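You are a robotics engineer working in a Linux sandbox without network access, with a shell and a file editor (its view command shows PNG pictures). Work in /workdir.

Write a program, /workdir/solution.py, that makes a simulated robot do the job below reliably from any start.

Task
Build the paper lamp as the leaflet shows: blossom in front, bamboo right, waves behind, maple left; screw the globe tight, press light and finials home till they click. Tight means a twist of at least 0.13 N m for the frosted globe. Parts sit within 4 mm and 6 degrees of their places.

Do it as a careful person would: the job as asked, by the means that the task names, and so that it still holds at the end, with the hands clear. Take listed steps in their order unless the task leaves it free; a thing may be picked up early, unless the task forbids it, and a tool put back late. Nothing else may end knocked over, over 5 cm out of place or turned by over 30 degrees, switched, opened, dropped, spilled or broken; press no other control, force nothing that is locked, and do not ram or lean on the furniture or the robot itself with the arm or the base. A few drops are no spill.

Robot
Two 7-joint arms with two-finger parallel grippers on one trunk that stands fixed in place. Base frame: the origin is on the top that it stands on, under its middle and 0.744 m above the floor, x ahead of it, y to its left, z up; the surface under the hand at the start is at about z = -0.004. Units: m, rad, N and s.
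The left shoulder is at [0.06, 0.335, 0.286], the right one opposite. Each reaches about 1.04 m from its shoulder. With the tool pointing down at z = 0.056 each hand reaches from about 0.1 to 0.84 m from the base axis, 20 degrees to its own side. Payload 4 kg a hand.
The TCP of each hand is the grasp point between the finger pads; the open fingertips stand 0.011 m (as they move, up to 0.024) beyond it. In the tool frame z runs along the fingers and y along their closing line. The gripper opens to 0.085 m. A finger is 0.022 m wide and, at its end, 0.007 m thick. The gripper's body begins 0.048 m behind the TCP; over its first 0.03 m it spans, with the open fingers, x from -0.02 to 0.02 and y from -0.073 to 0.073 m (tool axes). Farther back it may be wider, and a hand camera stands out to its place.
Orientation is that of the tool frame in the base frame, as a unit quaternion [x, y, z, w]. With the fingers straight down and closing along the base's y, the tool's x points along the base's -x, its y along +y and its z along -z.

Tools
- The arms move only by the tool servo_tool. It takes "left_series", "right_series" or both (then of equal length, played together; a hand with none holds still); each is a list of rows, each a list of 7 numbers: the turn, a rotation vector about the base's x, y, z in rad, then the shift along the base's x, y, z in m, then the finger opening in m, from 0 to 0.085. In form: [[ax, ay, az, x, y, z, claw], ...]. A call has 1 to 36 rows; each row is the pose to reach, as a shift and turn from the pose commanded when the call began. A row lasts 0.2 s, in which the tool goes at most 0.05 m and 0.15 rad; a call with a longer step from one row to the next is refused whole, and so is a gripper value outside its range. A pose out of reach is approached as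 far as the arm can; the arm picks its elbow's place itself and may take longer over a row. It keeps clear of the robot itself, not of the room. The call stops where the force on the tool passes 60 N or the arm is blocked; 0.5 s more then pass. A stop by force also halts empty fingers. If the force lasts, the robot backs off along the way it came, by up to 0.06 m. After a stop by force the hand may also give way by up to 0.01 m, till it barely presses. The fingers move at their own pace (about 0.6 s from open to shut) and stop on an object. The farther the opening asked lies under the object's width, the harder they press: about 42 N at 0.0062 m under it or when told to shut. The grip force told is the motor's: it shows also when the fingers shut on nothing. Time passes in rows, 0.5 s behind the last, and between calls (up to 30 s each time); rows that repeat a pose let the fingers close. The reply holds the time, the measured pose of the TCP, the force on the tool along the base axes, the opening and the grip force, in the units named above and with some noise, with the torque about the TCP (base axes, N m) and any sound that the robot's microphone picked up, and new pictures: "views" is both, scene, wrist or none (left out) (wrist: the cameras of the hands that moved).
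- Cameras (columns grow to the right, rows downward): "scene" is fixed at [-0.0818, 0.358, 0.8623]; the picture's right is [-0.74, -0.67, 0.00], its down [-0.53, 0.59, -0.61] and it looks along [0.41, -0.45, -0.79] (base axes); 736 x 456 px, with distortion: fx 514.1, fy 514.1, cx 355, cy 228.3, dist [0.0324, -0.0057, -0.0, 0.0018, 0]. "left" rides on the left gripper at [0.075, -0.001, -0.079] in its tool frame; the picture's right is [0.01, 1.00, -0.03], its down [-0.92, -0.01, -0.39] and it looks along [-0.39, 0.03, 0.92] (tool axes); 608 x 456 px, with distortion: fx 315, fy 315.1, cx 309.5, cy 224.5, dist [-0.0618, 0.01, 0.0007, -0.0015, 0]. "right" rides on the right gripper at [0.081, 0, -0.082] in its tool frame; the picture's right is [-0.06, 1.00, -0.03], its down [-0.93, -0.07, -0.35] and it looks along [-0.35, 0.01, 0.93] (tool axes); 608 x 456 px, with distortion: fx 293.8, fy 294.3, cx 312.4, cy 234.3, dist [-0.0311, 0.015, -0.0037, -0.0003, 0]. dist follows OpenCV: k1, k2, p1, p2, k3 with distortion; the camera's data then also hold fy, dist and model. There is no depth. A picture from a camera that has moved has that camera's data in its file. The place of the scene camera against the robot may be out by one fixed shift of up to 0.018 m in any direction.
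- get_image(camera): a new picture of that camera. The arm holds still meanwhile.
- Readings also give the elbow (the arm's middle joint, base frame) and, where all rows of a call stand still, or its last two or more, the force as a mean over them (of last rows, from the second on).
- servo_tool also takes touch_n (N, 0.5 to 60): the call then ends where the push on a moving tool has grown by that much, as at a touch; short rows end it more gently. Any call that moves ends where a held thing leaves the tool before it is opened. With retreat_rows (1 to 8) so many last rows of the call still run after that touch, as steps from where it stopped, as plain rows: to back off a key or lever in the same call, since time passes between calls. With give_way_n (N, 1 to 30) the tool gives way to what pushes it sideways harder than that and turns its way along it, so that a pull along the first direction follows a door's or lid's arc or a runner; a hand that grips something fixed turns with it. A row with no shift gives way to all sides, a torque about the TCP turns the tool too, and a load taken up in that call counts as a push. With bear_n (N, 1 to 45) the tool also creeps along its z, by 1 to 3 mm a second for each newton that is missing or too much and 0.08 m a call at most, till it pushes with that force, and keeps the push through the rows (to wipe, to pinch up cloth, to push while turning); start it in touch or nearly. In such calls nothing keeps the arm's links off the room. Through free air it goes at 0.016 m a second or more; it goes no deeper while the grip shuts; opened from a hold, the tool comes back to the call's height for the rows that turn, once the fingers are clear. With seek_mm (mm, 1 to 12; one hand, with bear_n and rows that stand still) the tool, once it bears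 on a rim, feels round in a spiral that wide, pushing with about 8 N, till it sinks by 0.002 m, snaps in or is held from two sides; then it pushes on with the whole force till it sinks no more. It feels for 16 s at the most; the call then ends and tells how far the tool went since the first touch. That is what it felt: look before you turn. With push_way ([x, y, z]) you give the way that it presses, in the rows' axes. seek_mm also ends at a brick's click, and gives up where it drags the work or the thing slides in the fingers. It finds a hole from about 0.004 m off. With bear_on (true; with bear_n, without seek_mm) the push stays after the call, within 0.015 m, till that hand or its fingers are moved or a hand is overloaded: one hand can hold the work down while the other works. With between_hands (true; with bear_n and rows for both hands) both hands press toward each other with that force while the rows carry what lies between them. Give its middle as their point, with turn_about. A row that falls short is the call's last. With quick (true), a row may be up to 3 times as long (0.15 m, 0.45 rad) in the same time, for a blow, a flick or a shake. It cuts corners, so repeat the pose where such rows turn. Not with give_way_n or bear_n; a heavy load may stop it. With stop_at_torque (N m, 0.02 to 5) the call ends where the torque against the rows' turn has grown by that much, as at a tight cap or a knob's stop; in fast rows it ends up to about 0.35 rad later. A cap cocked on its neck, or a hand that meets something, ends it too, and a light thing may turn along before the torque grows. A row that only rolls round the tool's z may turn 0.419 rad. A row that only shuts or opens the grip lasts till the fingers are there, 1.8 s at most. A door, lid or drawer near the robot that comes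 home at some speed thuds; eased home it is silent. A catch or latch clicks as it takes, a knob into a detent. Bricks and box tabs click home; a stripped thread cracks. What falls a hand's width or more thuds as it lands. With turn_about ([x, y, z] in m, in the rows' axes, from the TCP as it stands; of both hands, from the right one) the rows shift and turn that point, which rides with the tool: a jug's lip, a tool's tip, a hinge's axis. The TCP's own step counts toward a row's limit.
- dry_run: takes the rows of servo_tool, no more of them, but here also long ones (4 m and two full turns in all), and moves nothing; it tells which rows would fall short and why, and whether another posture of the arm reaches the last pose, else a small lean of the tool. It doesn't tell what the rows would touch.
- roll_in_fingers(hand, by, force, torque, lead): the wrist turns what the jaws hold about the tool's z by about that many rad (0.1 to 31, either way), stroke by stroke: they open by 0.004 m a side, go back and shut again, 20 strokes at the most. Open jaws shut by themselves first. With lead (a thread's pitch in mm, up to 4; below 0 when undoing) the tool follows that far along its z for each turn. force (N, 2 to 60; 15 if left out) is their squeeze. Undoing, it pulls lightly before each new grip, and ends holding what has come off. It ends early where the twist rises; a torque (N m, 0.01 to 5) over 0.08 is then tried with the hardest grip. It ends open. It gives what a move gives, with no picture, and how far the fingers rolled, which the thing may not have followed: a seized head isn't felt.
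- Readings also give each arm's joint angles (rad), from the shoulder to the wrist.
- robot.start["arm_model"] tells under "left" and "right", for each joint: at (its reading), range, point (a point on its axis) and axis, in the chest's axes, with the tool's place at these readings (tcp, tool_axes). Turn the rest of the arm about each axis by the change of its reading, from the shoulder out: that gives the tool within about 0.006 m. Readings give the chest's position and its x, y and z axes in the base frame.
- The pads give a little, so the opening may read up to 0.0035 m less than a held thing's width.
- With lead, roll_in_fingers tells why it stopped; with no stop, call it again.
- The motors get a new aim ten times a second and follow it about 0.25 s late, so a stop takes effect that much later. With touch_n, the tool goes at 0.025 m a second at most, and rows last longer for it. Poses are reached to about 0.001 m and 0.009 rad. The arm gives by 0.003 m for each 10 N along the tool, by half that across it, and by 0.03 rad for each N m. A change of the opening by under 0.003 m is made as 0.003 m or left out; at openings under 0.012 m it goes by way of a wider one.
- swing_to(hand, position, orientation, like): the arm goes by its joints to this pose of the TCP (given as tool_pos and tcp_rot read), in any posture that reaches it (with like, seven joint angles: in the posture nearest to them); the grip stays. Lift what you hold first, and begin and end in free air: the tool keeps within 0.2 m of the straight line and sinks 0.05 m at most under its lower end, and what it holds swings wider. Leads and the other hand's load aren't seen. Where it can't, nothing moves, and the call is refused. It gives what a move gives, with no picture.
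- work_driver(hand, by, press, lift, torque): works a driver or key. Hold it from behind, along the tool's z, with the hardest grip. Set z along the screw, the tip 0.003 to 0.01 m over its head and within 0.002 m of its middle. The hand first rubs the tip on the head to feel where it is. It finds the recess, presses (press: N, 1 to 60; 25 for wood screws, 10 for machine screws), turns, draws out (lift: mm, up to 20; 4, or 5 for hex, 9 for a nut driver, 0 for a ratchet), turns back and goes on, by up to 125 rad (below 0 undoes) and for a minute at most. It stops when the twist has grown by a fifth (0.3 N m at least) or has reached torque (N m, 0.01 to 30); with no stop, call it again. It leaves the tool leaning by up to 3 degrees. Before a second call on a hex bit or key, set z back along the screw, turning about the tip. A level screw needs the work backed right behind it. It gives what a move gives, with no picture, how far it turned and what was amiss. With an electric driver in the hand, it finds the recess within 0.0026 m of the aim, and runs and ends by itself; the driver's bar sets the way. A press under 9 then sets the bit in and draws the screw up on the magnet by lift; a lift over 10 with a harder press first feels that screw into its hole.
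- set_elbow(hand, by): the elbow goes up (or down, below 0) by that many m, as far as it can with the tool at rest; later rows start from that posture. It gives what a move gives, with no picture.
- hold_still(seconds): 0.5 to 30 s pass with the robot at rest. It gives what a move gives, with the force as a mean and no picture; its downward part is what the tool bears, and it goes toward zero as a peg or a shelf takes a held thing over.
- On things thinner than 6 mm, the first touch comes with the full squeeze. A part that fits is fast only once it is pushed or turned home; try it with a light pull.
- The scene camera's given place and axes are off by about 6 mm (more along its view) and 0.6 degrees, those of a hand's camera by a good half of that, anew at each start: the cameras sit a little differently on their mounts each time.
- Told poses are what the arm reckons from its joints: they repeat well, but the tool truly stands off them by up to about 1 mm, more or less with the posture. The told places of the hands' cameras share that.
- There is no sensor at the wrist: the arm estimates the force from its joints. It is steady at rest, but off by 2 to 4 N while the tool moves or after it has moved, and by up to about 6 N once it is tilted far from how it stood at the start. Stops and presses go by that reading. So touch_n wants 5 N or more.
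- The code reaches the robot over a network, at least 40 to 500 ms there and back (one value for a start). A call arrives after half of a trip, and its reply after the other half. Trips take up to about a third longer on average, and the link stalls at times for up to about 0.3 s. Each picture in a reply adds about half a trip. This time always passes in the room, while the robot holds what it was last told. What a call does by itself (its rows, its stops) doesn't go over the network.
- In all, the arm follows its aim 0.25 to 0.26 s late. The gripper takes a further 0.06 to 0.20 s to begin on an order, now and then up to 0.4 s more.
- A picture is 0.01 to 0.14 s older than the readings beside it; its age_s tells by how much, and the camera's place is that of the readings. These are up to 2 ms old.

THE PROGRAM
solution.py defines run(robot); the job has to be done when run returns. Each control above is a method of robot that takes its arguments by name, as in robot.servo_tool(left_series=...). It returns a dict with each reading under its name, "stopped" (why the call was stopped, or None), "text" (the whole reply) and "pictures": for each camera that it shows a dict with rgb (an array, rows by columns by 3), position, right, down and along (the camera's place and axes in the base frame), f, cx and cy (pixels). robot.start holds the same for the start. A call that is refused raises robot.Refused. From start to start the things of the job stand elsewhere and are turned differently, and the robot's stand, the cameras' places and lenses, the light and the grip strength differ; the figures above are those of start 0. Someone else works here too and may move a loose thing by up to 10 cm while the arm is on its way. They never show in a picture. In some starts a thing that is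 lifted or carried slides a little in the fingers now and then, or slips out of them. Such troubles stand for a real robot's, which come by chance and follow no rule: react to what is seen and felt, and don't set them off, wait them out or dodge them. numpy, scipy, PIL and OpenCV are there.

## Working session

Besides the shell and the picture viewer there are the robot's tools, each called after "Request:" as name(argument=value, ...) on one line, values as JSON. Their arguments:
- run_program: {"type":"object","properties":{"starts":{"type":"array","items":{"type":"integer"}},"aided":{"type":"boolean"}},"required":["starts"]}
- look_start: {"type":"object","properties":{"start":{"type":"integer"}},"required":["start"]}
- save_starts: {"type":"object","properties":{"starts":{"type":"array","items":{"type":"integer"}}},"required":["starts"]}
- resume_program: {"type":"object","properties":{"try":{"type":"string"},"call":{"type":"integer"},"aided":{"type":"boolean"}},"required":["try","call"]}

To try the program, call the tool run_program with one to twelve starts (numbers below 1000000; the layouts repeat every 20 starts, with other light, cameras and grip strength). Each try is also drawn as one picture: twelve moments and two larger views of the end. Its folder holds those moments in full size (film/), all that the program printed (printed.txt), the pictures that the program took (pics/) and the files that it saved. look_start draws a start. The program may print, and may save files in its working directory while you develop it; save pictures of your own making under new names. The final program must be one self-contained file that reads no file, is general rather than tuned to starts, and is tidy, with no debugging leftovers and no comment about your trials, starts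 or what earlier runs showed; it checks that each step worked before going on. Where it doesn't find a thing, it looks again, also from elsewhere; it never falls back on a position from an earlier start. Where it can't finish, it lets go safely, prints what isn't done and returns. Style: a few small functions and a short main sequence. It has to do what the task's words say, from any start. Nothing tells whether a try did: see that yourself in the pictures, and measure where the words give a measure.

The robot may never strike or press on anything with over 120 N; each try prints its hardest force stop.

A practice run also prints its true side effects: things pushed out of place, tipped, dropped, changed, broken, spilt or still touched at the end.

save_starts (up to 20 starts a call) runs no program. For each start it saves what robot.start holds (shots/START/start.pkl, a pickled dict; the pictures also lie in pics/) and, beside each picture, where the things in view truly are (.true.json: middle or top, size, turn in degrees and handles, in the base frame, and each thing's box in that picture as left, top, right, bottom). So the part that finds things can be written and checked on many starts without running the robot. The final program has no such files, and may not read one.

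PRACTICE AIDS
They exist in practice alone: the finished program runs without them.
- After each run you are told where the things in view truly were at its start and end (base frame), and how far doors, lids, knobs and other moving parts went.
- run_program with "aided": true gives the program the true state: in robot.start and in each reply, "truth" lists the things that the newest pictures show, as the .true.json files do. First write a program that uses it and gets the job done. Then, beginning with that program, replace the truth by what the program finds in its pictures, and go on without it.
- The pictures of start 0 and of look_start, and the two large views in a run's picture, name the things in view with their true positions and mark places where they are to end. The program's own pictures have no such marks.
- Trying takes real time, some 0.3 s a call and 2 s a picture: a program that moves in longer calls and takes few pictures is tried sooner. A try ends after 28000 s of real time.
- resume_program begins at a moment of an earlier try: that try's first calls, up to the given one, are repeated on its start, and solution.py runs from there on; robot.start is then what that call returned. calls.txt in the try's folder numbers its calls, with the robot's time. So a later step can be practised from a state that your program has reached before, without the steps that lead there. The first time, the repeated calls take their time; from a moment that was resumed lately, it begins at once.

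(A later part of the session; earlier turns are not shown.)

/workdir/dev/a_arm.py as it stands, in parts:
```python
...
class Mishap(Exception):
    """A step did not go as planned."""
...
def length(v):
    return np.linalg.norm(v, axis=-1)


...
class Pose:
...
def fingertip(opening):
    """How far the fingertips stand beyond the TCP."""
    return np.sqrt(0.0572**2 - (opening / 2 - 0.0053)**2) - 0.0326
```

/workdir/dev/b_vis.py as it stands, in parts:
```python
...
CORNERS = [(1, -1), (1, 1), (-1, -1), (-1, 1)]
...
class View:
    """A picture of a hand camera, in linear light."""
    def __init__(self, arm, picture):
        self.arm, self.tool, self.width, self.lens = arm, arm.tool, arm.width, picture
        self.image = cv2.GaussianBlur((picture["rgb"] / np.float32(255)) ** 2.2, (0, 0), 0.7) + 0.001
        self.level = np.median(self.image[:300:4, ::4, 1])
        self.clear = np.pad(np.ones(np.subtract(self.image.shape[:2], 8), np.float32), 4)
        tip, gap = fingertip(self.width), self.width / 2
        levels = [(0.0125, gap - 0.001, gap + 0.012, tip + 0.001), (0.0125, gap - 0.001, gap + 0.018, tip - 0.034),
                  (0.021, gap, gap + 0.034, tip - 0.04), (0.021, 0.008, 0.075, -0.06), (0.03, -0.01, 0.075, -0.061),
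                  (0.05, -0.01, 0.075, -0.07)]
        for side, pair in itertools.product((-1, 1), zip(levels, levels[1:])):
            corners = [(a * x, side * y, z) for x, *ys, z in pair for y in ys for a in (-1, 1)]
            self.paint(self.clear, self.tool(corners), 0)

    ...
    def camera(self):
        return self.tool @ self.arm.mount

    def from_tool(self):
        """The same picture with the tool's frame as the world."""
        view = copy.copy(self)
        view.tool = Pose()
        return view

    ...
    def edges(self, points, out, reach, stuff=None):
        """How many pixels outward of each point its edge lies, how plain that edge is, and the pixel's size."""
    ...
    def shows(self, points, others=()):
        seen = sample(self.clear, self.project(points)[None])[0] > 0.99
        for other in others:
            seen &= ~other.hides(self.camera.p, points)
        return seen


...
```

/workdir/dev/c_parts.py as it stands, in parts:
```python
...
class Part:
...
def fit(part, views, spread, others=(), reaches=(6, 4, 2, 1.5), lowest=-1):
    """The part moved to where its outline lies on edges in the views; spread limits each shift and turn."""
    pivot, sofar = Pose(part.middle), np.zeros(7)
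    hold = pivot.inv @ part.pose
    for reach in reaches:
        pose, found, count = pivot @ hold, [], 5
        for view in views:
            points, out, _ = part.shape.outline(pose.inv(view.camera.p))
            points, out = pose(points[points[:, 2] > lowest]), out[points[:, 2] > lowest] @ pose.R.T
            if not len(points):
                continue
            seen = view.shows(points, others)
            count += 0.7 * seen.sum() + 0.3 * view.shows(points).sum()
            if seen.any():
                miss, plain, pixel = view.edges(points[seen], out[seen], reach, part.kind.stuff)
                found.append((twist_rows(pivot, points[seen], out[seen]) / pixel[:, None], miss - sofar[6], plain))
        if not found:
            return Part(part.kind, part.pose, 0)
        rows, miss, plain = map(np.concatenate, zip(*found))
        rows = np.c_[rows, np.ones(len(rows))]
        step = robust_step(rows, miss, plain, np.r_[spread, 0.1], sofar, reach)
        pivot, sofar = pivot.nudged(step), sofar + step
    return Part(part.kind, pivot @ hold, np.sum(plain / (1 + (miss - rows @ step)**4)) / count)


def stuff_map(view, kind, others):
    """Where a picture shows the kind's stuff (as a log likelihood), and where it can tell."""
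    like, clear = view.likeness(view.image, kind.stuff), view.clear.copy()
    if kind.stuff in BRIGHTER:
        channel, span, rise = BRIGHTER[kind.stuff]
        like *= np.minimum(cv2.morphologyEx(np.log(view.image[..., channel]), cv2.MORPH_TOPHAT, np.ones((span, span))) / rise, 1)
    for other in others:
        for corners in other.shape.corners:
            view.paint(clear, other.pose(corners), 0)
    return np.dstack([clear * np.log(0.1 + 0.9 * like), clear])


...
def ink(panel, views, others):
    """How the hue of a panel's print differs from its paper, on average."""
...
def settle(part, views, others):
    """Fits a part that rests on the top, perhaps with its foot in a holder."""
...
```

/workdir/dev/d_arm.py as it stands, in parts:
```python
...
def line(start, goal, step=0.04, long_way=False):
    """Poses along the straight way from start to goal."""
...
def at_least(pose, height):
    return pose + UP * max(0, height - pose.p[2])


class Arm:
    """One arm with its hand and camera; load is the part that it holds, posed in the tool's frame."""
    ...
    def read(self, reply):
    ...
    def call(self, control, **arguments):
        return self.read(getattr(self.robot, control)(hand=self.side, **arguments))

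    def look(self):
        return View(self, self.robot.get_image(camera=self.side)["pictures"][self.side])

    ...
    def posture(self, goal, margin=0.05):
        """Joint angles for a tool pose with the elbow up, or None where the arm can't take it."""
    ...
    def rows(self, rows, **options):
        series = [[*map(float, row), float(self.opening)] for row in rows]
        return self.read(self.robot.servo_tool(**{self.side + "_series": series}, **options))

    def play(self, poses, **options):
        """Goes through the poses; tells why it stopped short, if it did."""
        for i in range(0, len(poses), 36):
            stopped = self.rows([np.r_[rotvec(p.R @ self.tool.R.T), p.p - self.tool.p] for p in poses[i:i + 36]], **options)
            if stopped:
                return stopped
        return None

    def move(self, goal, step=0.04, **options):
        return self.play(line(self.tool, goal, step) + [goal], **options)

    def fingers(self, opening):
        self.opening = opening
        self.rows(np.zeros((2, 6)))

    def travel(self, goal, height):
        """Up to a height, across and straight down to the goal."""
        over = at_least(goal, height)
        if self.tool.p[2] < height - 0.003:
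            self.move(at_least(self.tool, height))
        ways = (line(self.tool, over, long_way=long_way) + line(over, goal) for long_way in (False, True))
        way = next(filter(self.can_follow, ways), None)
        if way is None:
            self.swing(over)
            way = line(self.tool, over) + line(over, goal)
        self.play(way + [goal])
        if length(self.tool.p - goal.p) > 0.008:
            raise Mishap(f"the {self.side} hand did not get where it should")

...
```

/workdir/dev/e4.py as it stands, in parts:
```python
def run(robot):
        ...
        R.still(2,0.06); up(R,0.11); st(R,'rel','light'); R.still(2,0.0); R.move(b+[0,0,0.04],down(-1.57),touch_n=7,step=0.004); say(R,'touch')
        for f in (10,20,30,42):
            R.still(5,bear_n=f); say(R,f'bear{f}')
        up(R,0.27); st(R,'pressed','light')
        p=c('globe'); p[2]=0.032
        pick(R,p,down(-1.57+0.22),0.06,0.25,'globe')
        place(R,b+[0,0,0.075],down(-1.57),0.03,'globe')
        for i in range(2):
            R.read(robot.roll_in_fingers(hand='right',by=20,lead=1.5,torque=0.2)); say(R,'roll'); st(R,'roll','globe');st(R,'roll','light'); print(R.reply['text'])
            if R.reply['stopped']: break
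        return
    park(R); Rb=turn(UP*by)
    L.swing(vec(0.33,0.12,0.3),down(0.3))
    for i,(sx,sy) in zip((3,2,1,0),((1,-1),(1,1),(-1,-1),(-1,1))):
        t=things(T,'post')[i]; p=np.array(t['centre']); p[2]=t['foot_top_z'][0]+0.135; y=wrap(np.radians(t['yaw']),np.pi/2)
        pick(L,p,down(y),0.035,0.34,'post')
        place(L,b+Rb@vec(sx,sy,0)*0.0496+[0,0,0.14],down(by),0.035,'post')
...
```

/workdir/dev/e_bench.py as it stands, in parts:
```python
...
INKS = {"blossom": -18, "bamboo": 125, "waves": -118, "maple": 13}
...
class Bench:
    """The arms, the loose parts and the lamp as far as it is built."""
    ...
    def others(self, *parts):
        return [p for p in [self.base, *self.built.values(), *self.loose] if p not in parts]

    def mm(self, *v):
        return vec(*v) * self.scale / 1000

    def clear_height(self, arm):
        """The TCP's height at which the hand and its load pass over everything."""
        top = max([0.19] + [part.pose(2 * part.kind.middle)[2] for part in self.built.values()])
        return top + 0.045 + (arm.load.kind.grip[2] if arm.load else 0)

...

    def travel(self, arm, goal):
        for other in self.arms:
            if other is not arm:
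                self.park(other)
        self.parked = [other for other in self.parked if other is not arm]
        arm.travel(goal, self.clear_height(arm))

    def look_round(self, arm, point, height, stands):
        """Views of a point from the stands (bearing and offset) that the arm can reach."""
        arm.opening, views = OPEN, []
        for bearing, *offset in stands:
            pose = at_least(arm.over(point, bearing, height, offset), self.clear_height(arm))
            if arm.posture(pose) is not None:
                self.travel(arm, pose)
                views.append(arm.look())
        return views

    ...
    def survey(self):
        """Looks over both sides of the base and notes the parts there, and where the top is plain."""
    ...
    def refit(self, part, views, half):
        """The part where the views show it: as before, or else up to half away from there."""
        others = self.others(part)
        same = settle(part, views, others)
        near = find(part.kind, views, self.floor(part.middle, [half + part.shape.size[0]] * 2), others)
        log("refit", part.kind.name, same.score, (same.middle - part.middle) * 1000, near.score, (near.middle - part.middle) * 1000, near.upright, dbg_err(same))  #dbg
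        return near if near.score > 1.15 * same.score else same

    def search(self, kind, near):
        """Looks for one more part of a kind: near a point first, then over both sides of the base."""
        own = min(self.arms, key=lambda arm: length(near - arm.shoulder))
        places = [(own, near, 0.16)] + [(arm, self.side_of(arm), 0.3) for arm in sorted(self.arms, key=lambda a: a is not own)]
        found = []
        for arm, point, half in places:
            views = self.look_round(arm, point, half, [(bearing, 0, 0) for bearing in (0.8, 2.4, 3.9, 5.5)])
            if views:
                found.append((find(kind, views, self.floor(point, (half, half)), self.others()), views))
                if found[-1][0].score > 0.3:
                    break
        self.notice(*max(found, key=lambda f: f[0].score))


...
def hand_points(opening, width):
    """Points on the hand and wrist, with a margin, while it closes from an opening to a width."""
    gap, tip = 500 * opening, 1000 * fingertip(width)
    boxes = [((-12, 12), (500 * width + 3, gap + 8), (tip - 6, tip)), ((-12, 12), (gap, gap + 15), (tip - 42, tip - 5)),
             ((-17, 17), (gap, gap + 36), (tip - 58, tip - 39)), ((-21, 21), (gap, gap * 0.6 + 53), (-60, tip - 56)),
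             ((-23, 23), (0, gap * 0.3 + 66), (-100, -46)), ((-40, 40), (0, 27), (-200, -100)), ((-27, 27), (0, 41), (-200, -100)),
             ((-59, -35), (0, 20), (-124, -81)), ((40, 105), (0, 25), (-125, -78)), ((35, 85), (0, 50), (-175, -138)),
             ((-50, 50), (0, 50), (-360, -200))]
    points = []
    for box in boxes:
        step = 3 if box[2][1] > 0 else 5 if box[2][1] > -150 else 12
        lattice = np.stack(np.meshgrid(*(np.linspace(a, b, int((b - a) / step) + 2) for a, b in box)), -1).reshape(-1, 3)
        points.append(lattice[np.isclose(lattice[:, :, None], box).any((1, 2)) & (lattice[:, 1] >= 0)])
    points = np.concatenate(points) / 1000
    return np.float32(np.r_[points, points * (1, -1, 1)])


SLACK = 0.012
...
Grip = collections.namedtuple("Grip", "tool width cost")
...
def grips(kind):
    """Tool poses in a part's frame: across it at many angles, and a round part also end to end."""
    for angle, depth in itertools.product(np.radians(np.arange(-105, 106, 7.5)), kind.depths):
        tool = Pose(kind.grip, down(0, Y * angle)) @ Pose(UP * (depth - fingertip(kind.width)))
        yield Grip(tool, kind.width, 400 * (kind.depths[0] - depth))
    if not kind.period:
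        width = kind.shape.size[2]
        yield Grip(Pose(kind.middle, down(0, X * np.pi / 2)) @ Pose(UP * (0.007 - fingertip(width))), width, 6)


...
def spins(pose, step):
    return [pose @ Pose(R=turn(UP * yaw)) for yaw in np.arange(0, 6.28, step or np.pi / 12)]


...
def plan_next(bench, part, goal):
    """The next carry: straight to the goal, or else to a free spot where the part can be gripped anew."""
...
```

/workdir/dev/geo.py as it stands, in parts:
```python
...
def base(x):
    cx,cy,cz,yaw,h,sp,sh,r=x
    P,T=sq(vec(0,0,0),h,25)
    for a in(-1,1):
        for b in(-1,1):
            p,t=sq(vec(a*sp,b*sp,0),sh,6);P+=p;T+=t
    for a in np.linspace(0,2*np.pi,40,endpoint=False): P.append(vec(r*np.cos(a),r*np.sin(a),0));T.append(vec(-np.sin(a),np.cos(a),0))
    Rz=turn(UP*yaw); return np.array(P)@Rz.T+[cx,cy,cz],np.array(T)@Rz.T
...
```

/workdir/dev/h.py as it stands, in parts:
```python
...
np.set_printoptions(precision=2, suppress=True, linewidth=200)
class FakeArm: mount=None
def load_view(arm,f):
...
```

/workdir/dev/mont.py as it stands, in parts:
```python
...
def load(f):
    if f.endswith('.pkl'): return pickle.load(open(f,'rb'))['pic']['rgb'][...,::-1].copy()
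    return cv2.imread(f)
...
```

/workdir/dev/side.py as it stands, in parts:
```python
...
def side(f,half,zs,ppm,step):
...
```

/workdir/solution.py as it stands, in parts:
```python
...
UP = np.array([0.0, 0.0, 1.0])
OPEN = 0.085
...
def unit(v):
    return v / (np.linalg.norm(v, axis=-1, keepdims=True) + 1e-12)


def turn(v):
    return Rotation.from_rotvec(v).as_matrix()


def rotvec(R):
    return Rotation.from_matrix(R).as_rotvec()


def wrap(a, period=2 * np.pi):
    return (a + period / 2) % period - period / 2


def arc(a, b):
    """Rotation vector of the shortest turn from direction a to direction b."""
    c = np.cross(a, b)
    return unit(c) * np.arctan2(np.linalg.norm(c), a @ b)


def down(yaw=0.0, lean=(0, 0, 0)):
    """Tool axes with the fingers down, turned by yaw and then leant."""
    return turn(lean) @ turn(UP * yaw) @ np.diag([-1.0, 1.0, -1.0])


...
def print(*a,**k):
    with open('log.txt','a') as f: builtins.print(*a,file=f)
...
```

```bash
cd /workdir && python3 - <<'EOF'
s=open('/workdir/dev/e_bench.py').read()
s=s.replace('''    for angle, depth in itertools.product(np.radians(np.arange(-105, 106, 7.5)), kind.depths):
        tool = Pose(kind.grip, down(0, Y * angle)) @ Pose(UP * (depth - fingertip(kind.width)))
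        yield Grip(tool, kind.width, 400 * (kind.depths[0] - depth))
''','''    offsets = (0, -0.03, 0.03) if kind.name == "slat" else (0,)
    for angle, depth, offset in itertools.product(np.radians(np.arange(-105, 106, 7.5)), kind.depths, offsets):
        tool = Pose(kind.grip + X * offset, down(0, Y * angle)) @ Pose(UP * (depth - fingertip(kind.width)))
        yield Grip(tool, kind.width, 400 * (kind.depths[0] - depth) + 100 * abs(offset))
''')
s=s.replace("((-21, 21), (gap, gap * 0.6 + 53), (-60, tip - 56)),\n             ((-23, 23), (0, gap * 0.3 + 66), (-100, -46)),","((-19, 19), (gap, gap * 0.6 + 53), (-60, tip - 56)),\n             ((-19, 19), (40, gap * 0.3 + 64), (-100, -46)), ((-23, 23), (0, 45), (-100, -46)),")
s=s.replace("arm.opening, views = OPEN, []","views = []").replace("            if arm.posture(pose) is not None:\n                self.travel(arm, pose)","            if arm.posture(pose) is not None:\n                self.travel(arm, pose, OPEN)")
s=s.replace('''    def travel(self, arm, goal):
''','''    def travel(self, arm, goal, opening=None):
''').replace("        arm.travel(goal, self.clear_height(arm))","        arm.travel(goal, self.clear_height(arm), opening)")
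open('/workdir/dev/e_bench.py','w').write(s)
s=open('/workdir/dev/d_arm.py').read()
s=s.replace('''    def travel(self, goal, height):
        """Up to a height, across and straight down to the goal."""
        over = at_least(goal, height)
        if self.tool.p[2] < height - 0.003:
            self.move(at_least(self.tool, height))
''','''    def rise(self, height):
        if self.tool.p[2] < height - 0.003:
            self.move(at_least(self.tool, height))

    def travel(self, goal, height, opening=None):
        """Up to a height, across while the fingers take their opening, and straight down to the goal."""
        self.rise(height)
        over, self.opening = at_least(goal, height), opening or self.opening
''')
open('/workdir/dev/d_arm.py','w').write(s)
EOF
cat > dev/f_steps.py <<'EOF'


# ---------------------------------------------------------------- taking and putting

def held(arm):
    return arm.tool @ arm.load.pose


def carry(arm, pose, step=0.04, **options):
    return arm.move(pose @ arm.load.pose.inv, step, **options)


def carry_exactly(arm, pose):
    for _ in range(3):
        carry(arm, pose, 0.015)
        log("  miss", (held(arm).p - pose.p) * 1000, rotvec(held(arm).R @ pose.R.T) * 1000)  #dbg
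        if length(held(arm).p - pose.p) < 0.00025:
            break


def check_load(arm, views):
    """Measures how the load sits in the fingers."""
    before = arm.load
    arm.load = fit(before, [view.from_tool() for view in views], (0.002, 0.0005, 0.002, 0.005, 0.05, 0.005), reaches=(10, 6, 3, 2))
    log("  load", arm.load.score, (arm.load.pose.p - before.pose.p) * 1000, rotvec(arm.load.pose.R @ before.pose.R.T) * 1000, dbg_err(Part(before.kind, held(arm))))  #dbg


def confirm(bench, part, views):
    """Corrects where a loose part is; where it is gone or lies differently, the step has to begin anew."""
    seen = bench.refit(part, views, 0.005)
    if seen.score < 0.15:
        bench.loose.remove(part)
        bench.search(part.kind, part.middle)
        raise Mishap(f"the {part.kind.name} was not where it had been")
    turned_by = length(seen.pose.R[:, 2] - part.pose.R[:, 2])
    moved_by = length(seen.middle - part.middle)
    part.pose = min(spins(seen.pose, part.kind.period or 0.01), key=lambda pose: np.abs(pose.R - part.pose.R).sum())
    if turned_by > 0.4 or moved_by > 0.008:
        raise Mishap(f"the {part.kind.name} lies differently")


def take(bench, part, way):
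    """Grips a loose part as planned, checking on it on the way down, and lifts it."""
    arm, grip, part.pose = way.arm, way.grip, way.start
    high = [at_least(part.pose @ grip.tool @ Pose(-UP * back), bench.clear_height(arm)) for back in (0.15, 0.07, 0)]
    bench.travel(arm, next(pose for pose in high if pose is high[-1] or arm.posture(pose) is not None), OPEN)
    views = [arm.look()]
    dbg_others(bench, views)  #dbg
    confirm(bench, part, views)
    arm.fingers(grip.width + SLACK)
    bench.travel(arm, part.pose @ grip.tool + UP * 0.04)
    views.append(arm.look())
    confirm(bench, part, views)
    tool = part.pose @ grip.tool
    arm.move(tool + UP * 0.035)
    if arm.move(tool, 0.004, touch_n=8):
        if arm.tool.p[2] > tool.p[2] + 0.005:
            raise Mishap(f"the fingers met something beside the {part.kind.name}")
        arm.move(arm.tool + UP * 0.002)
    seat = arm.tool.inv(tool.p) * (1, 0, 1)
    arm.fingers(0)
    if abs(arm.width - grip.width) > 0.003:
        arm.fingers(grip.width + SLACK)
        raise Mishap(f"the fingers missed the {part.kind.name}")
    bench.loose.remove(part)
    arm.load = Part(part.kind, grip.tool.inv + seat)
    arm.move(arm.tool + UP * 0.025, 0.008)
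    arm.rise(bench.clear_height(arm))
    check_load(arm, [arm.look()])


def let_go(bench, arm):
    """Opens the fingers and lifts the hand clear; gives the pose in which the part was left."""
    pose, arm.load = held(arm), None
    arm.fingers(arm.width + SLACK)
    arm.move(arm.tool + UP * 0.03, 0.01)
    arm.rise(bench.clear_height(arm))
    return pose


def set_down(bench, arm, part, pose):
    bench.travel(arm, pose @ arm.load.pose.inv + UP * 0.02)
    check_load(arm, [arm.look()])
    carry(arm, pose + UP * 0.006, 0.01)
    carry(arm, pose + UP * -0.012, 0.002, touch_n=6)
    part.pose = let_go(bench, arm)
    bench.loose.append(part)


def fetch(bench, parts, goal):
    """Takes the handiest of the parts in a grip that suits the goal; gives the arm and the goal as that grip turns it."""
    way, part = min(((plan_next(bench, part, goal), part) for part in parts), key=lambda choice: choice[0].cost)
    for _ in range(4):
        if way.arm is None:
            break
        log("PLAN", part.kind.name, part.middle, way.cost, way.arm.side, way.grip.tool.R[:, 2], way.grip.cost, "->", way.end.p)  #dbg
        take(bench, part, way)
        if np.allclose(way.end.p, goal.p):
            return way.arm, goal.inv @ way.end
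        set_down(bench, way.arm, part, way.end)
        way = plan_next(bench, part, goal)
    raise Mishap(f"no hand can get at the {part.kind.name}")


def sight(bench, arm, entry):
    """Brings the load to just over its entry (a pose on the base), with two looks at it and at the base."""
    tool = bench.base.pose @ entry @ arm.load.pose.inv
    back = tool + (UP * 0.08 - 0.035 * unit(tool.R[:, 0] * (1, 1, 0)))
    bench.travel(arm, at_least(back if arm.posture(back) is not None else tool + UP * 0.08, bench.clear_height(arm)))
    views = [arm.look()]
    bench.check_base(views)
    check_load(arm, views)
    bench.travel(arm, bench.base.pose @ entry @ arm.load.pose.inv + UP * 0.022)
    views.append(arm.look())
    bench.check_base(views)
    check_load(arm, views[1:])
    return views


def pin(bench, views, corner):
    """Where the foot of a post's pin is."""
    post = bench.built["post", corner]
    part = Part(bench.kinds["pin"], post.pose @ Pose(bench.mm(0, 0, 152)))
    seen = fit(part, views, (0.002, 0.002, 0.0005, 0, 0, 0), bench.others(post), (8, 4, 2, 1.5))
    log("  pin", corner, seen.score, (seen.pose.p - part.pose.p) * 1000)  #dbg
    return (seen if seen.score > 0.1 else part).pose.p


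def sink(arm, goal, depth):
    """Lowers the load into a fit that is so deep, feeling round for the way in where it lands on the rim."""
    for k in range(20):
        aim = goal + turn(UP * 2.4 * k) @ X * 0.00055 * np.sqrt(k)
        if k:
            arm.move(arm.tool + UP * 0.002)
        carry_exactly(arm, aim + UP * (depth + 0.003))
        carry(arm, aim + UP * (depth - 0.006), 0.002, touch_n=6)
        log("  sink", k, (held(arm).p - goal.p) * 1000)  #dbg
        if held(arm).p[2] < goal.p[2] + depth - 0.0025:
            return aim
    raise Mishap(f"the {arm.load.kind.name} did not go in")


def clicked(arm):
    return any(sound in arm.reply["text"] for sound in ("snap", "click"))


def press_home(arm, goal):
    """Presses the load down till it clicks."""
    for force in (25, 35, 45):
        arm.rows(np.zeros((6, 6)), bear_n=force, push_way=[0, 0, -1])
        log("  press", force, (held(arm).p - goal.p) * 1000)  #dbg
        if clicked(arm):
            return True
    return False


def put_light(bench, arm, place, slot):
    sight(bench, arm, place + bench.mm(0, 0, 20))
    goal = sink(arm, bench.base.pose @ place, 0.02 * bench.scale)
    carry(arm, goal, 0.003, touch_n=8)
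    return clicked(arm) or press_home(arm, goal)


def put_globe(bench, arm, place, slot):
    views = sight(bench, arm, place + bench.mm(0, 0, 11))
    light = bench.built["light", 0]
    seen = fit(light, views[:1], (0.0005, 0.0005, 0.001, 0, 0, 0), lowest=0.025)
    log("  light", seen.score, (seen.pose.p - light.pose.p) * 1000)  #dbg
    goal = bench.base.pose @ place
    carry_exactly(arm, goal + bench.mm(0, 0, 14))
    carry(arm, goal, 0.002, touch_n=6)
    log("  globe", (held(arm).p - goal.p) * 1000)  #dbg
    for _ in range(3):
        stopped = arm.call("roll_in_fingers", by=20, lead=1.5, torque=0.2)
        log("  globe", (held(arm).p - goal.p) * 1000, arm.reply["text"][-400:])  #dbg
        if stopped:
            return True
    return False


def put_post(bench, arm, place, slot):
    sight(bench, arm, place + bench.mm(0, 0, 20))
    goal = sink(arm, bench.base.pose @ place, 0.02 * bench.scale)
    carry(arm, goal + UP * -0.002, 0.004, touch_n=12)
    log("  post", (held(arm).p - goal.p) * 1000)  #dbg
    return True


def put_board(bench, arm, place, slot):
    """Slides a slat or panel down its grooves; one corner goes in first, which gives the other more room."""
    top = bench.mm(162)[0] - place.p[2]
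    views = sight(bench, arm, place + UP * (top + 0.005))
    ends = sorted(range(4), key=lambda i: length(bench.built["post", i].pose.p - bench.base.pose(place.p)))[:2]
    near, far = sorted((pin(bench, views, i) for i in ends), key=lambda p: length(p - views[-1].camera.p))
    along = unit((near - far) * (1, 1, 0))
    R = bench.base.pose.R @ place.R
    R = turn(arc(R[:, 0] * np.sign(R[:, 0] @ along), along)) @ R
    half = arm.load.shape.size[0] / 2
    corner = Pose(near - along * (0.05 * bench.scale - half))
    tilted = corner @ Pose(R=turn(np.cross(UP, along) * 0.09)) @ Pose(-along * half, R)
    level = corner @ Pose(-along * half, R)
    carry_exactly(arm, tilted + (UP * 0.004 - along * 0.0013))
    path = [tilted + (UP * -0.005 - along * 0.0013), tilted + (UP * -0.005 + along * 0.0015),
            level + (UP * -0.005 + along * 0.0015), level + UP * -0.006, level + UP * -0.02]
    tools = [arm.tool] + [pose @ arm.load.pose.inv for pose in path]
    stopped = arm.play([pose for a, b in zip(tools, tools[1:]) for pose in line(a, b, 0.0015)], touch_n=7)
    log("  board", stopped, (held(arm).p - level.p) * 1000)  #dbg
    arm.look()  #dbg
    if stopped:
        raise Mishap(f"the {arm.load.kind.name} caught on a post")
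    depth = min(top + 0.002, arm.tool.p[2] - held(arm).p[2] + 0.076 - 0.02 * bench.scale)
    carry(arm, level + UP * -depth, 0.005, touch_n=12)
    log("  board", depth, (held(arm).p - level.p) * 1000)  #dbg
    return True


def put_frame(bench, arm, place, slot):
    views = sight(bench, arm, place + bench.mm(0, 0, 20))
    pins = bench.base.pose.inv([pin(bench, views[:1], i) for i in range(4)])
    yaw = np.mean([a * p[1] - b * p[0] for (a, b), p in zip(CORNERS, pins)]) / (0.1 * bench.scale)
    goal = sink(arm, bench.base.pose @ Pose(pins.mean(0), turn(UP * yaw) @ place.R), 0.02 * bench.scale)
    carry(arm, goal + UP * -0.002, 0.004, touch_n=12)
    log("  frame", (held(arm).p - goal.p) * 1000)  #dbg
    return True


def put_finial(bench, arm, place, slot):
    views = sight(bench, arm, place + bench.mm(0, 0, 12))
    goal = Pose(pin(bench, views, slot) + bench.mm(0, 0, 8), bench.base.pose.R @ place.R)
    goal = sink(arm, goal, 0.012 * bench.scale)
    return clicked(arm) or press_home(arm, goal)


def leaflet():
    """The steps in their order: part, slot, place on the base (mm, and quarter turns), and how it is put there."""
    sides = {"blossom": (-50, 0, 1), "bamboo": (0, -50, 0), "waves": (50, 0, 1), "maple": (0, 50, 0)}
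    yield "light", 0, (0, 0, 10, 0), put_light
    yield "globe", 0, (0, 0, 56, 0), put_globe
    yield from (("post", i, (50 * a, 50 * b, 10, 0), put_post) for i, (a, b) in enumerate(CORNERS))
    for name, z in (("slat", 30), ("panel", 62)):
        yield from ((name, side, (x, y, z, quarters), put_board) for side, (x, y, quarters) in sides.items())
    yield "frame", 0, (0, 0, 162, 1), put_frame
    yield from (("finial", i, (50 * a, 50 * b, 170, 0), put_finial) for i, (a, b) in enumerate(CORNERS))


def print_on(panel):
    angle = np.degrees(np.arctan2(panel.ink[1], panel.ink[0]))
    return min(INKS, key=lambda name: abs(wrap(INKS[name] - angle, 360)))


def build(bench, name, slot, where, put):
    kind, place = bench.kinds[name], Pose(bench.mm(*where[:3]), turn(UP * where[3] * np.pi / 2))
    parts = [part for part in bench.loose if part.kind is kind and (name != "panel" or print_on(part) == slot)]
    if not parts:
        bench.search(kind, bench.base.pose.p)
        raise Mishap(f"the {name} was not found")
    arm, spin = fetch(bench, parts, bench.base.pose @ place + UP * (0.07 if name == "slat" else 0.004))
    put(bench, arm, place @ spin, slot)
    let_go(bench, arm)
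    bench.built[name, slot] = Part(kind, bench.base.pose @ place)
    dbg_built(bench, arm, bench.built[name, slot])  #dbg


def run(robot):
    bench = Bench(robot)
    for arm in bench.arms:
        arm.rise(0.38)
    bench.survey()
    for step in leaflet():
        for _ in range(3):
            try:
                log("STEP", step[:2])  #dbg
                build(bench, *step)
                break
            except Mishap as trouble:
                log("MISHAP", trouble)  #dbg
                if any(arm.load for arm in bench.arms):
                    return
        else:
            return
EOF
python3 - <<'EOF'
s=open('/workdir/dev/e_bench.py').read()
s=s.replace('''    def search(self, kind, near):''','''    def check_base(self, views):
        """Corrects where the base is, with all that is built on it."""
        seen = fit(self.base, views, (0.003, 0.003, 0.0005, 0, 0, 0.05), self.others(self.base))
        log("  base", seen.score, (seen.pose.p - self.base.pose.p) * 1000, dbg_err(seen))  #dbg
        shift = seen.pose @ self.base.pose.inv
        for part in (self.base, *self.built.values()):
            part.pose = shift @ part.pose

    def search(self, kind, near):''')
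open('/workdir/dev/e_bench.py','w').write(s)
s=open('/workdir/dev/b_vis.py').read()
s=s.replace('''        self.arm, self.tool, self.width, self.lens = arm, arm.tool, arm.width, picture
''','''        self.arm, self.tool, self.width, self.lens = arm, arm.tool, arm.width, picture
        self.load = [Part(arm.load.kind, arm.tool @ arm.load.pose)] if arm.load else []
''').replace("        view.tool = Pose()\n","        view.tool, view.load = Pose(), []\n").replace("        for other in others:\n            seen &=","        for other in (*self.load, *others):\n            seen &=")
open('/workdir/dev/b_vis.py','w').write(s)
s=open('/workdir/dev/c_parts.py').read()
s=s.replace("view.edges(points[seen], out[seen], reach, part.kind.stuff)","view.edges(points[seen], out[seen], reach, part.kind.name != \"base\" and part.kind.stuff)")
open('/workdir/dev/c_parts.py','w').write(s)
EOF
sed -i 's/class FakeArm: mount=None/class FakeArm: mount=None; load=None/' dev/h.py
cat > dev/x_dbg.py <<'EOF'


import pickle, time
cv2.setNumThreads(1)
np.set_printoptions(precision=3, suppress=True, linewidth=200)
DBG = dict(time=0, truth=[], n=0, bench=None)
def _f(a):
    if isinstance(a, (float, np.floating)): return f"{a:.3f}"
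    if isinstance(a, np.ndarray): return "[" + " ".join(f"{x:.3f}" if np.abs(a).max() < 0.7 else f"{x:.1f}" for x in a.ravel()) + "]"
    return str(a)
def log(*a):
    with open("log.txt", "a") as f: print(f"{DBG['time']:.0f} #{DBG['n']}", *map(_f, a), file=f)
def dbg_read(arm):
    r = arm.reply; DBG["time"] = r["time"]
    extra = [l for l in r["text"].split("\n") if not l.startswith(("left", "right", "chest", "time"))]
    if extra and r["time"] > 0: log("   >", arm.side[0], arm.tool.p, "F", arm.force, "|".join(extra)[:260])
def dbg_err(part):
    T = [t for t in DBG["truth"] if part.kind.name in t["name"]]
    if not T: return "-"
    t = min(T, key=lambda t: length(part.middle - t["centre"]))
    return "err" + _f((part.middle - t["centre"]) * 1000) + (f" tilt{t['tilt']}" if t["tilt"] else "")
def _look(self):
    r = self.robot.get_image(camera=self.side); pic = r["pictures"][self.side]
    DBG["truth"] = r.get("truth") or []; DBG["n"] += 1; B = DBG["bench"]
    P = lambda p: (p.kind.name, p.pose.p, p.pose.R)
    jpg = cv2.imencode(".jpg", pic["rgb"][..., ::-1], [cv2.IMWRITE_JPEG_QUALITY, 97, cv2.IMWRITE_JPEG_SAMPLING_FACTOR, cv2.IMWRITE_JPEG_SAMPLING_FACTOR_444])[1]
    pickle.dump(dict(pic=dict(pic, rgb=None), jpg=jpg, p=self.tool.p, R=self.tool.R, w=self.width, q=self.q, truth=DBG["truth"], side=self.side,
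                     mount=(self.mount.p, self.mount.R), wood=self.wood, scale=B.scale, load=self.load and P(self.load),
                     parts=[P(p) for p in B.others() if p], nbuilt=len(B.built)), open(f"v{DBG['n']}.pkl", "wb"))
    return View(self, pic)
Arm.look = _look
_init = Bench.__init__
def _binit(self, robot): _init(self, robot); DBG["bench"] = self
Bench.__init__ = _binit
def dbg_others(bench, views):
    out = []
    for p in bench.loose:
        o = bench.others(p)
        if views[0].shows(p.pose(p.shape.points[::7]), o).mean() > 0.8: out.append(f"{p.kind.name[:3]}{settle(p, views, o).score / p.score:.1f}")
    log("  others", *out)
def dbg_built(bench, arm, part):
    v = arm.look(); s = fit(part, [v], (0.002, 0.002, 0.002, 0.01, 0.01, 0.01), bench.others(part))
    log("BUILT", part.kind.name, s.score, (s.middle - part.middle) * 1000, dbg_err(part), "cpu", time.process_time())
EOF
cat > dev/build.sh <<'EOF'
#!/bin/bash
cd /workdir
if [ "$1" = dbg ]; then (echo 'import os; os.environ["OPENBLAS_NUM_THREADS"]="1"'; cat dev/[a-g]_*.py dev/x_dbg.py $2) > solution.py; else cat dev/[a-g]_*.py | grep -v '#dbg$' > solution.py; fi
python3 -m py_compile solution.py && wc -l solution.py; d=bak/$(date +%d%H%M); mkdir -p $d; cp dev/[a-g]_*.py $d
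EOF
chmod +x dev/build.sh; dev/build.sh dbg
```

```text
1274 solution.py
```

Request:
run_program(starts=[0,104], aided=true)

```text
start 0: the program ran to its end; ended at 314 s after 138 calls; force stops 0; side effects: nightwear tee is still touched; picture: runs/012_start0/film.png
truly, at the start (base frame, m): lamp base middle [0.282, -0.053, 0.011], turned -92.0 degrees; grooved post middle [0.405, 0.183, 0.087], turned 103.0 degrees; grooved post middle [0.417, 0.131, 0.087], turned 103.0 degrees; grooved post middle [0.333, 0.167, 0.087], turned 103.0 degrees; grooved post middle [0.321, 0.102, 0.087], turned 121.0 degrees; lacquered slat middle [0.317, -0.378, 0.018], turned 101.0 degrees; blossom panel middle [0.438, -0.355, 0.052], turned -79.0 degrees; lacquered slat middle [0.294, -0.257, 0.018], turned 101.0 degrees; bamboo panel middle [0.414, -0.234, 0.052], turned 101.0 degrees; lacquered slat middle [0.358, -0.386, 0.018], turned 97.0 degrees; wave panel middle [0.521, -0.339, 0.052], turned -79.0 degrees; lacquered slat middle [0.347, -0.247, 0.018], turned -79.0 degrees; maple panel middle [0.497, -0.218, 0.052], turned 101.0 degrees; top frame middle [0.346, 0.271, 0.025], turned 103.0 degrees; battery light middle [0.264, 0.221, 0.03], turned 90.0 degrees; frosted globe middle [0.253, 0.272, 0.028], turned 166.0 degrees
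truly, at the end (base frame, m): lamp base middle [0.282, -0.054, 0.011], turned -92.0 degrees; grooved post middle [0.406, 0.183, 0.087], turned 103.0 degrees; grooved post middle [0.418, 0.131, 0.087], turned 103.0 degrees; grooved post middle [0.334, 0.167, 0.087], turned 103.0 degrees; grooved post middle [0.322, 0.102, 0.087], turned 121.0 degrees; lacquered slat middle [0.317, -0.378, 0.018], turned 101.0 degrees; lacquered slat middle [0.294, -0.257, 0.018], turned 101.0 degrees; bamboo panel middle [0.414, -0.234, 0.052], turned 101.0 degrees; lacquered slat middle [0.358, -0.386, 0.018], turned 97.0 degrees; wave panel middle [0.521, -0.339, 0.052], turned -79.0 degrees; lacquered slat middle [0.347, -0.247, 0.018], turned -79.0 degrees; maple panel middle [0.497, -0.218, 0.052], turned 101.0 degrees; top frame middle [0.347, 0.271, 0.025], turned 103.0 degrees; battery light middle [0.283, -0.053, 0.035], turned 2.0 degrees; frosted globe middle [0.243, -0.083, 0.042], turned -67.0 degrees; brass finial middle [0.178, 0.212, 0.013], turned -17.0 degrees

start 104: the program ran to its end; ended at 343 s after 169 calls; force stops 0; side effects: the hand isn't clear of andon light; picture: runs/012_start104/film.png
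truly, at the start (base frame, m): lamp base middle [0.227, -0.058, 0.012], turned 4.0 degrees; grooved post middle [0.411, 0.139, 0.092], turned 95.0 degrees; grooved post middle [0.415, 0.082, 0.092], turned 95.0 degrees; grooved post middle [0.333, 0.132, 0.092], turned 95.0 degrees; grooved post middle [0.338, 0.075, 0.092], turned 95.0 degrees; lacquered slat middle [0.208, -0.35, 0.019], turned 94.0 degrees; blossom panel middle [0.337, -0.34, 0.055], turned -86.0 degrees; lacquered slat middle [0.198, -0.222, 0.019], turned 94.0 degrees; bamboo panel middle [0.329, -0.212, 0.055], turned 94.0 degrees; lacquered slat middle [0.243, -0.338, 0.019], turned 93.0 degrees; wave panel middle [0.425, -0.333, 0.055], turned -86.0 degrees; lacquered slat middle [0.255, -0.217, 0.019], turned 94.0 degrees; maple panel middle [0.416, -0.205, 0.055], turned -86.0 degrees; top frame middle [0.361, 0.239, 0.026], turned 95.0 degrees; battery light middle [0.261, 0.246, 0.032], turned -72.0 degrees; frosted globe middle [0.257, 0.098, 0.02], turned -134.0 degrees
truly, at the end (base frame, m): lamp base middle [0.227, -0.058, 0.012], turned 4.0 degrees; grooved post middle [0.411, 0.139, 0.092], turned 95.0 degrees; grooved post middle [0.415, 0.082, 0.092], turned 95.0 degrees; grooved post middle [0.333, 0.132, 0.092], turned 95.0 degrees; grooved post middle [0.338, 0.075, 0.092], turned 95.0 degrees; lacquered slat middle [0.208, -0.35, 0.019], turned 94.0 degrees; blossom panel middle [0.337, -0.34, 0.055], turned -86.0 degrees; lacquered slat middle [0.198, -0.222, 0.019], turned 94.0 degrees; bamboo panel middle [0.329, -0.212, 0.055], turned 94.0 degrees; lacquered slat middle [0.243, -0.338, 0.019], turned 93.0 degrees; wave panel middle [0.425, -0.333, 0.055], turned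 -86.0 degrees; lacquered slat middle [0.255, -0.217, 0.019], turned 94.0 degrees; maple panel middle [0.416, -0.205, 0.055], turned -86.0 degrees; top frame middle [0.361, 0.239, 0.026], turned 95.0 degrees; battery light middle [0.228, -0.056, 0.041], turned 170.0 degrees; frosted globe middle [0.19, -0.113, 0.044], turned -89.0 degrees
```

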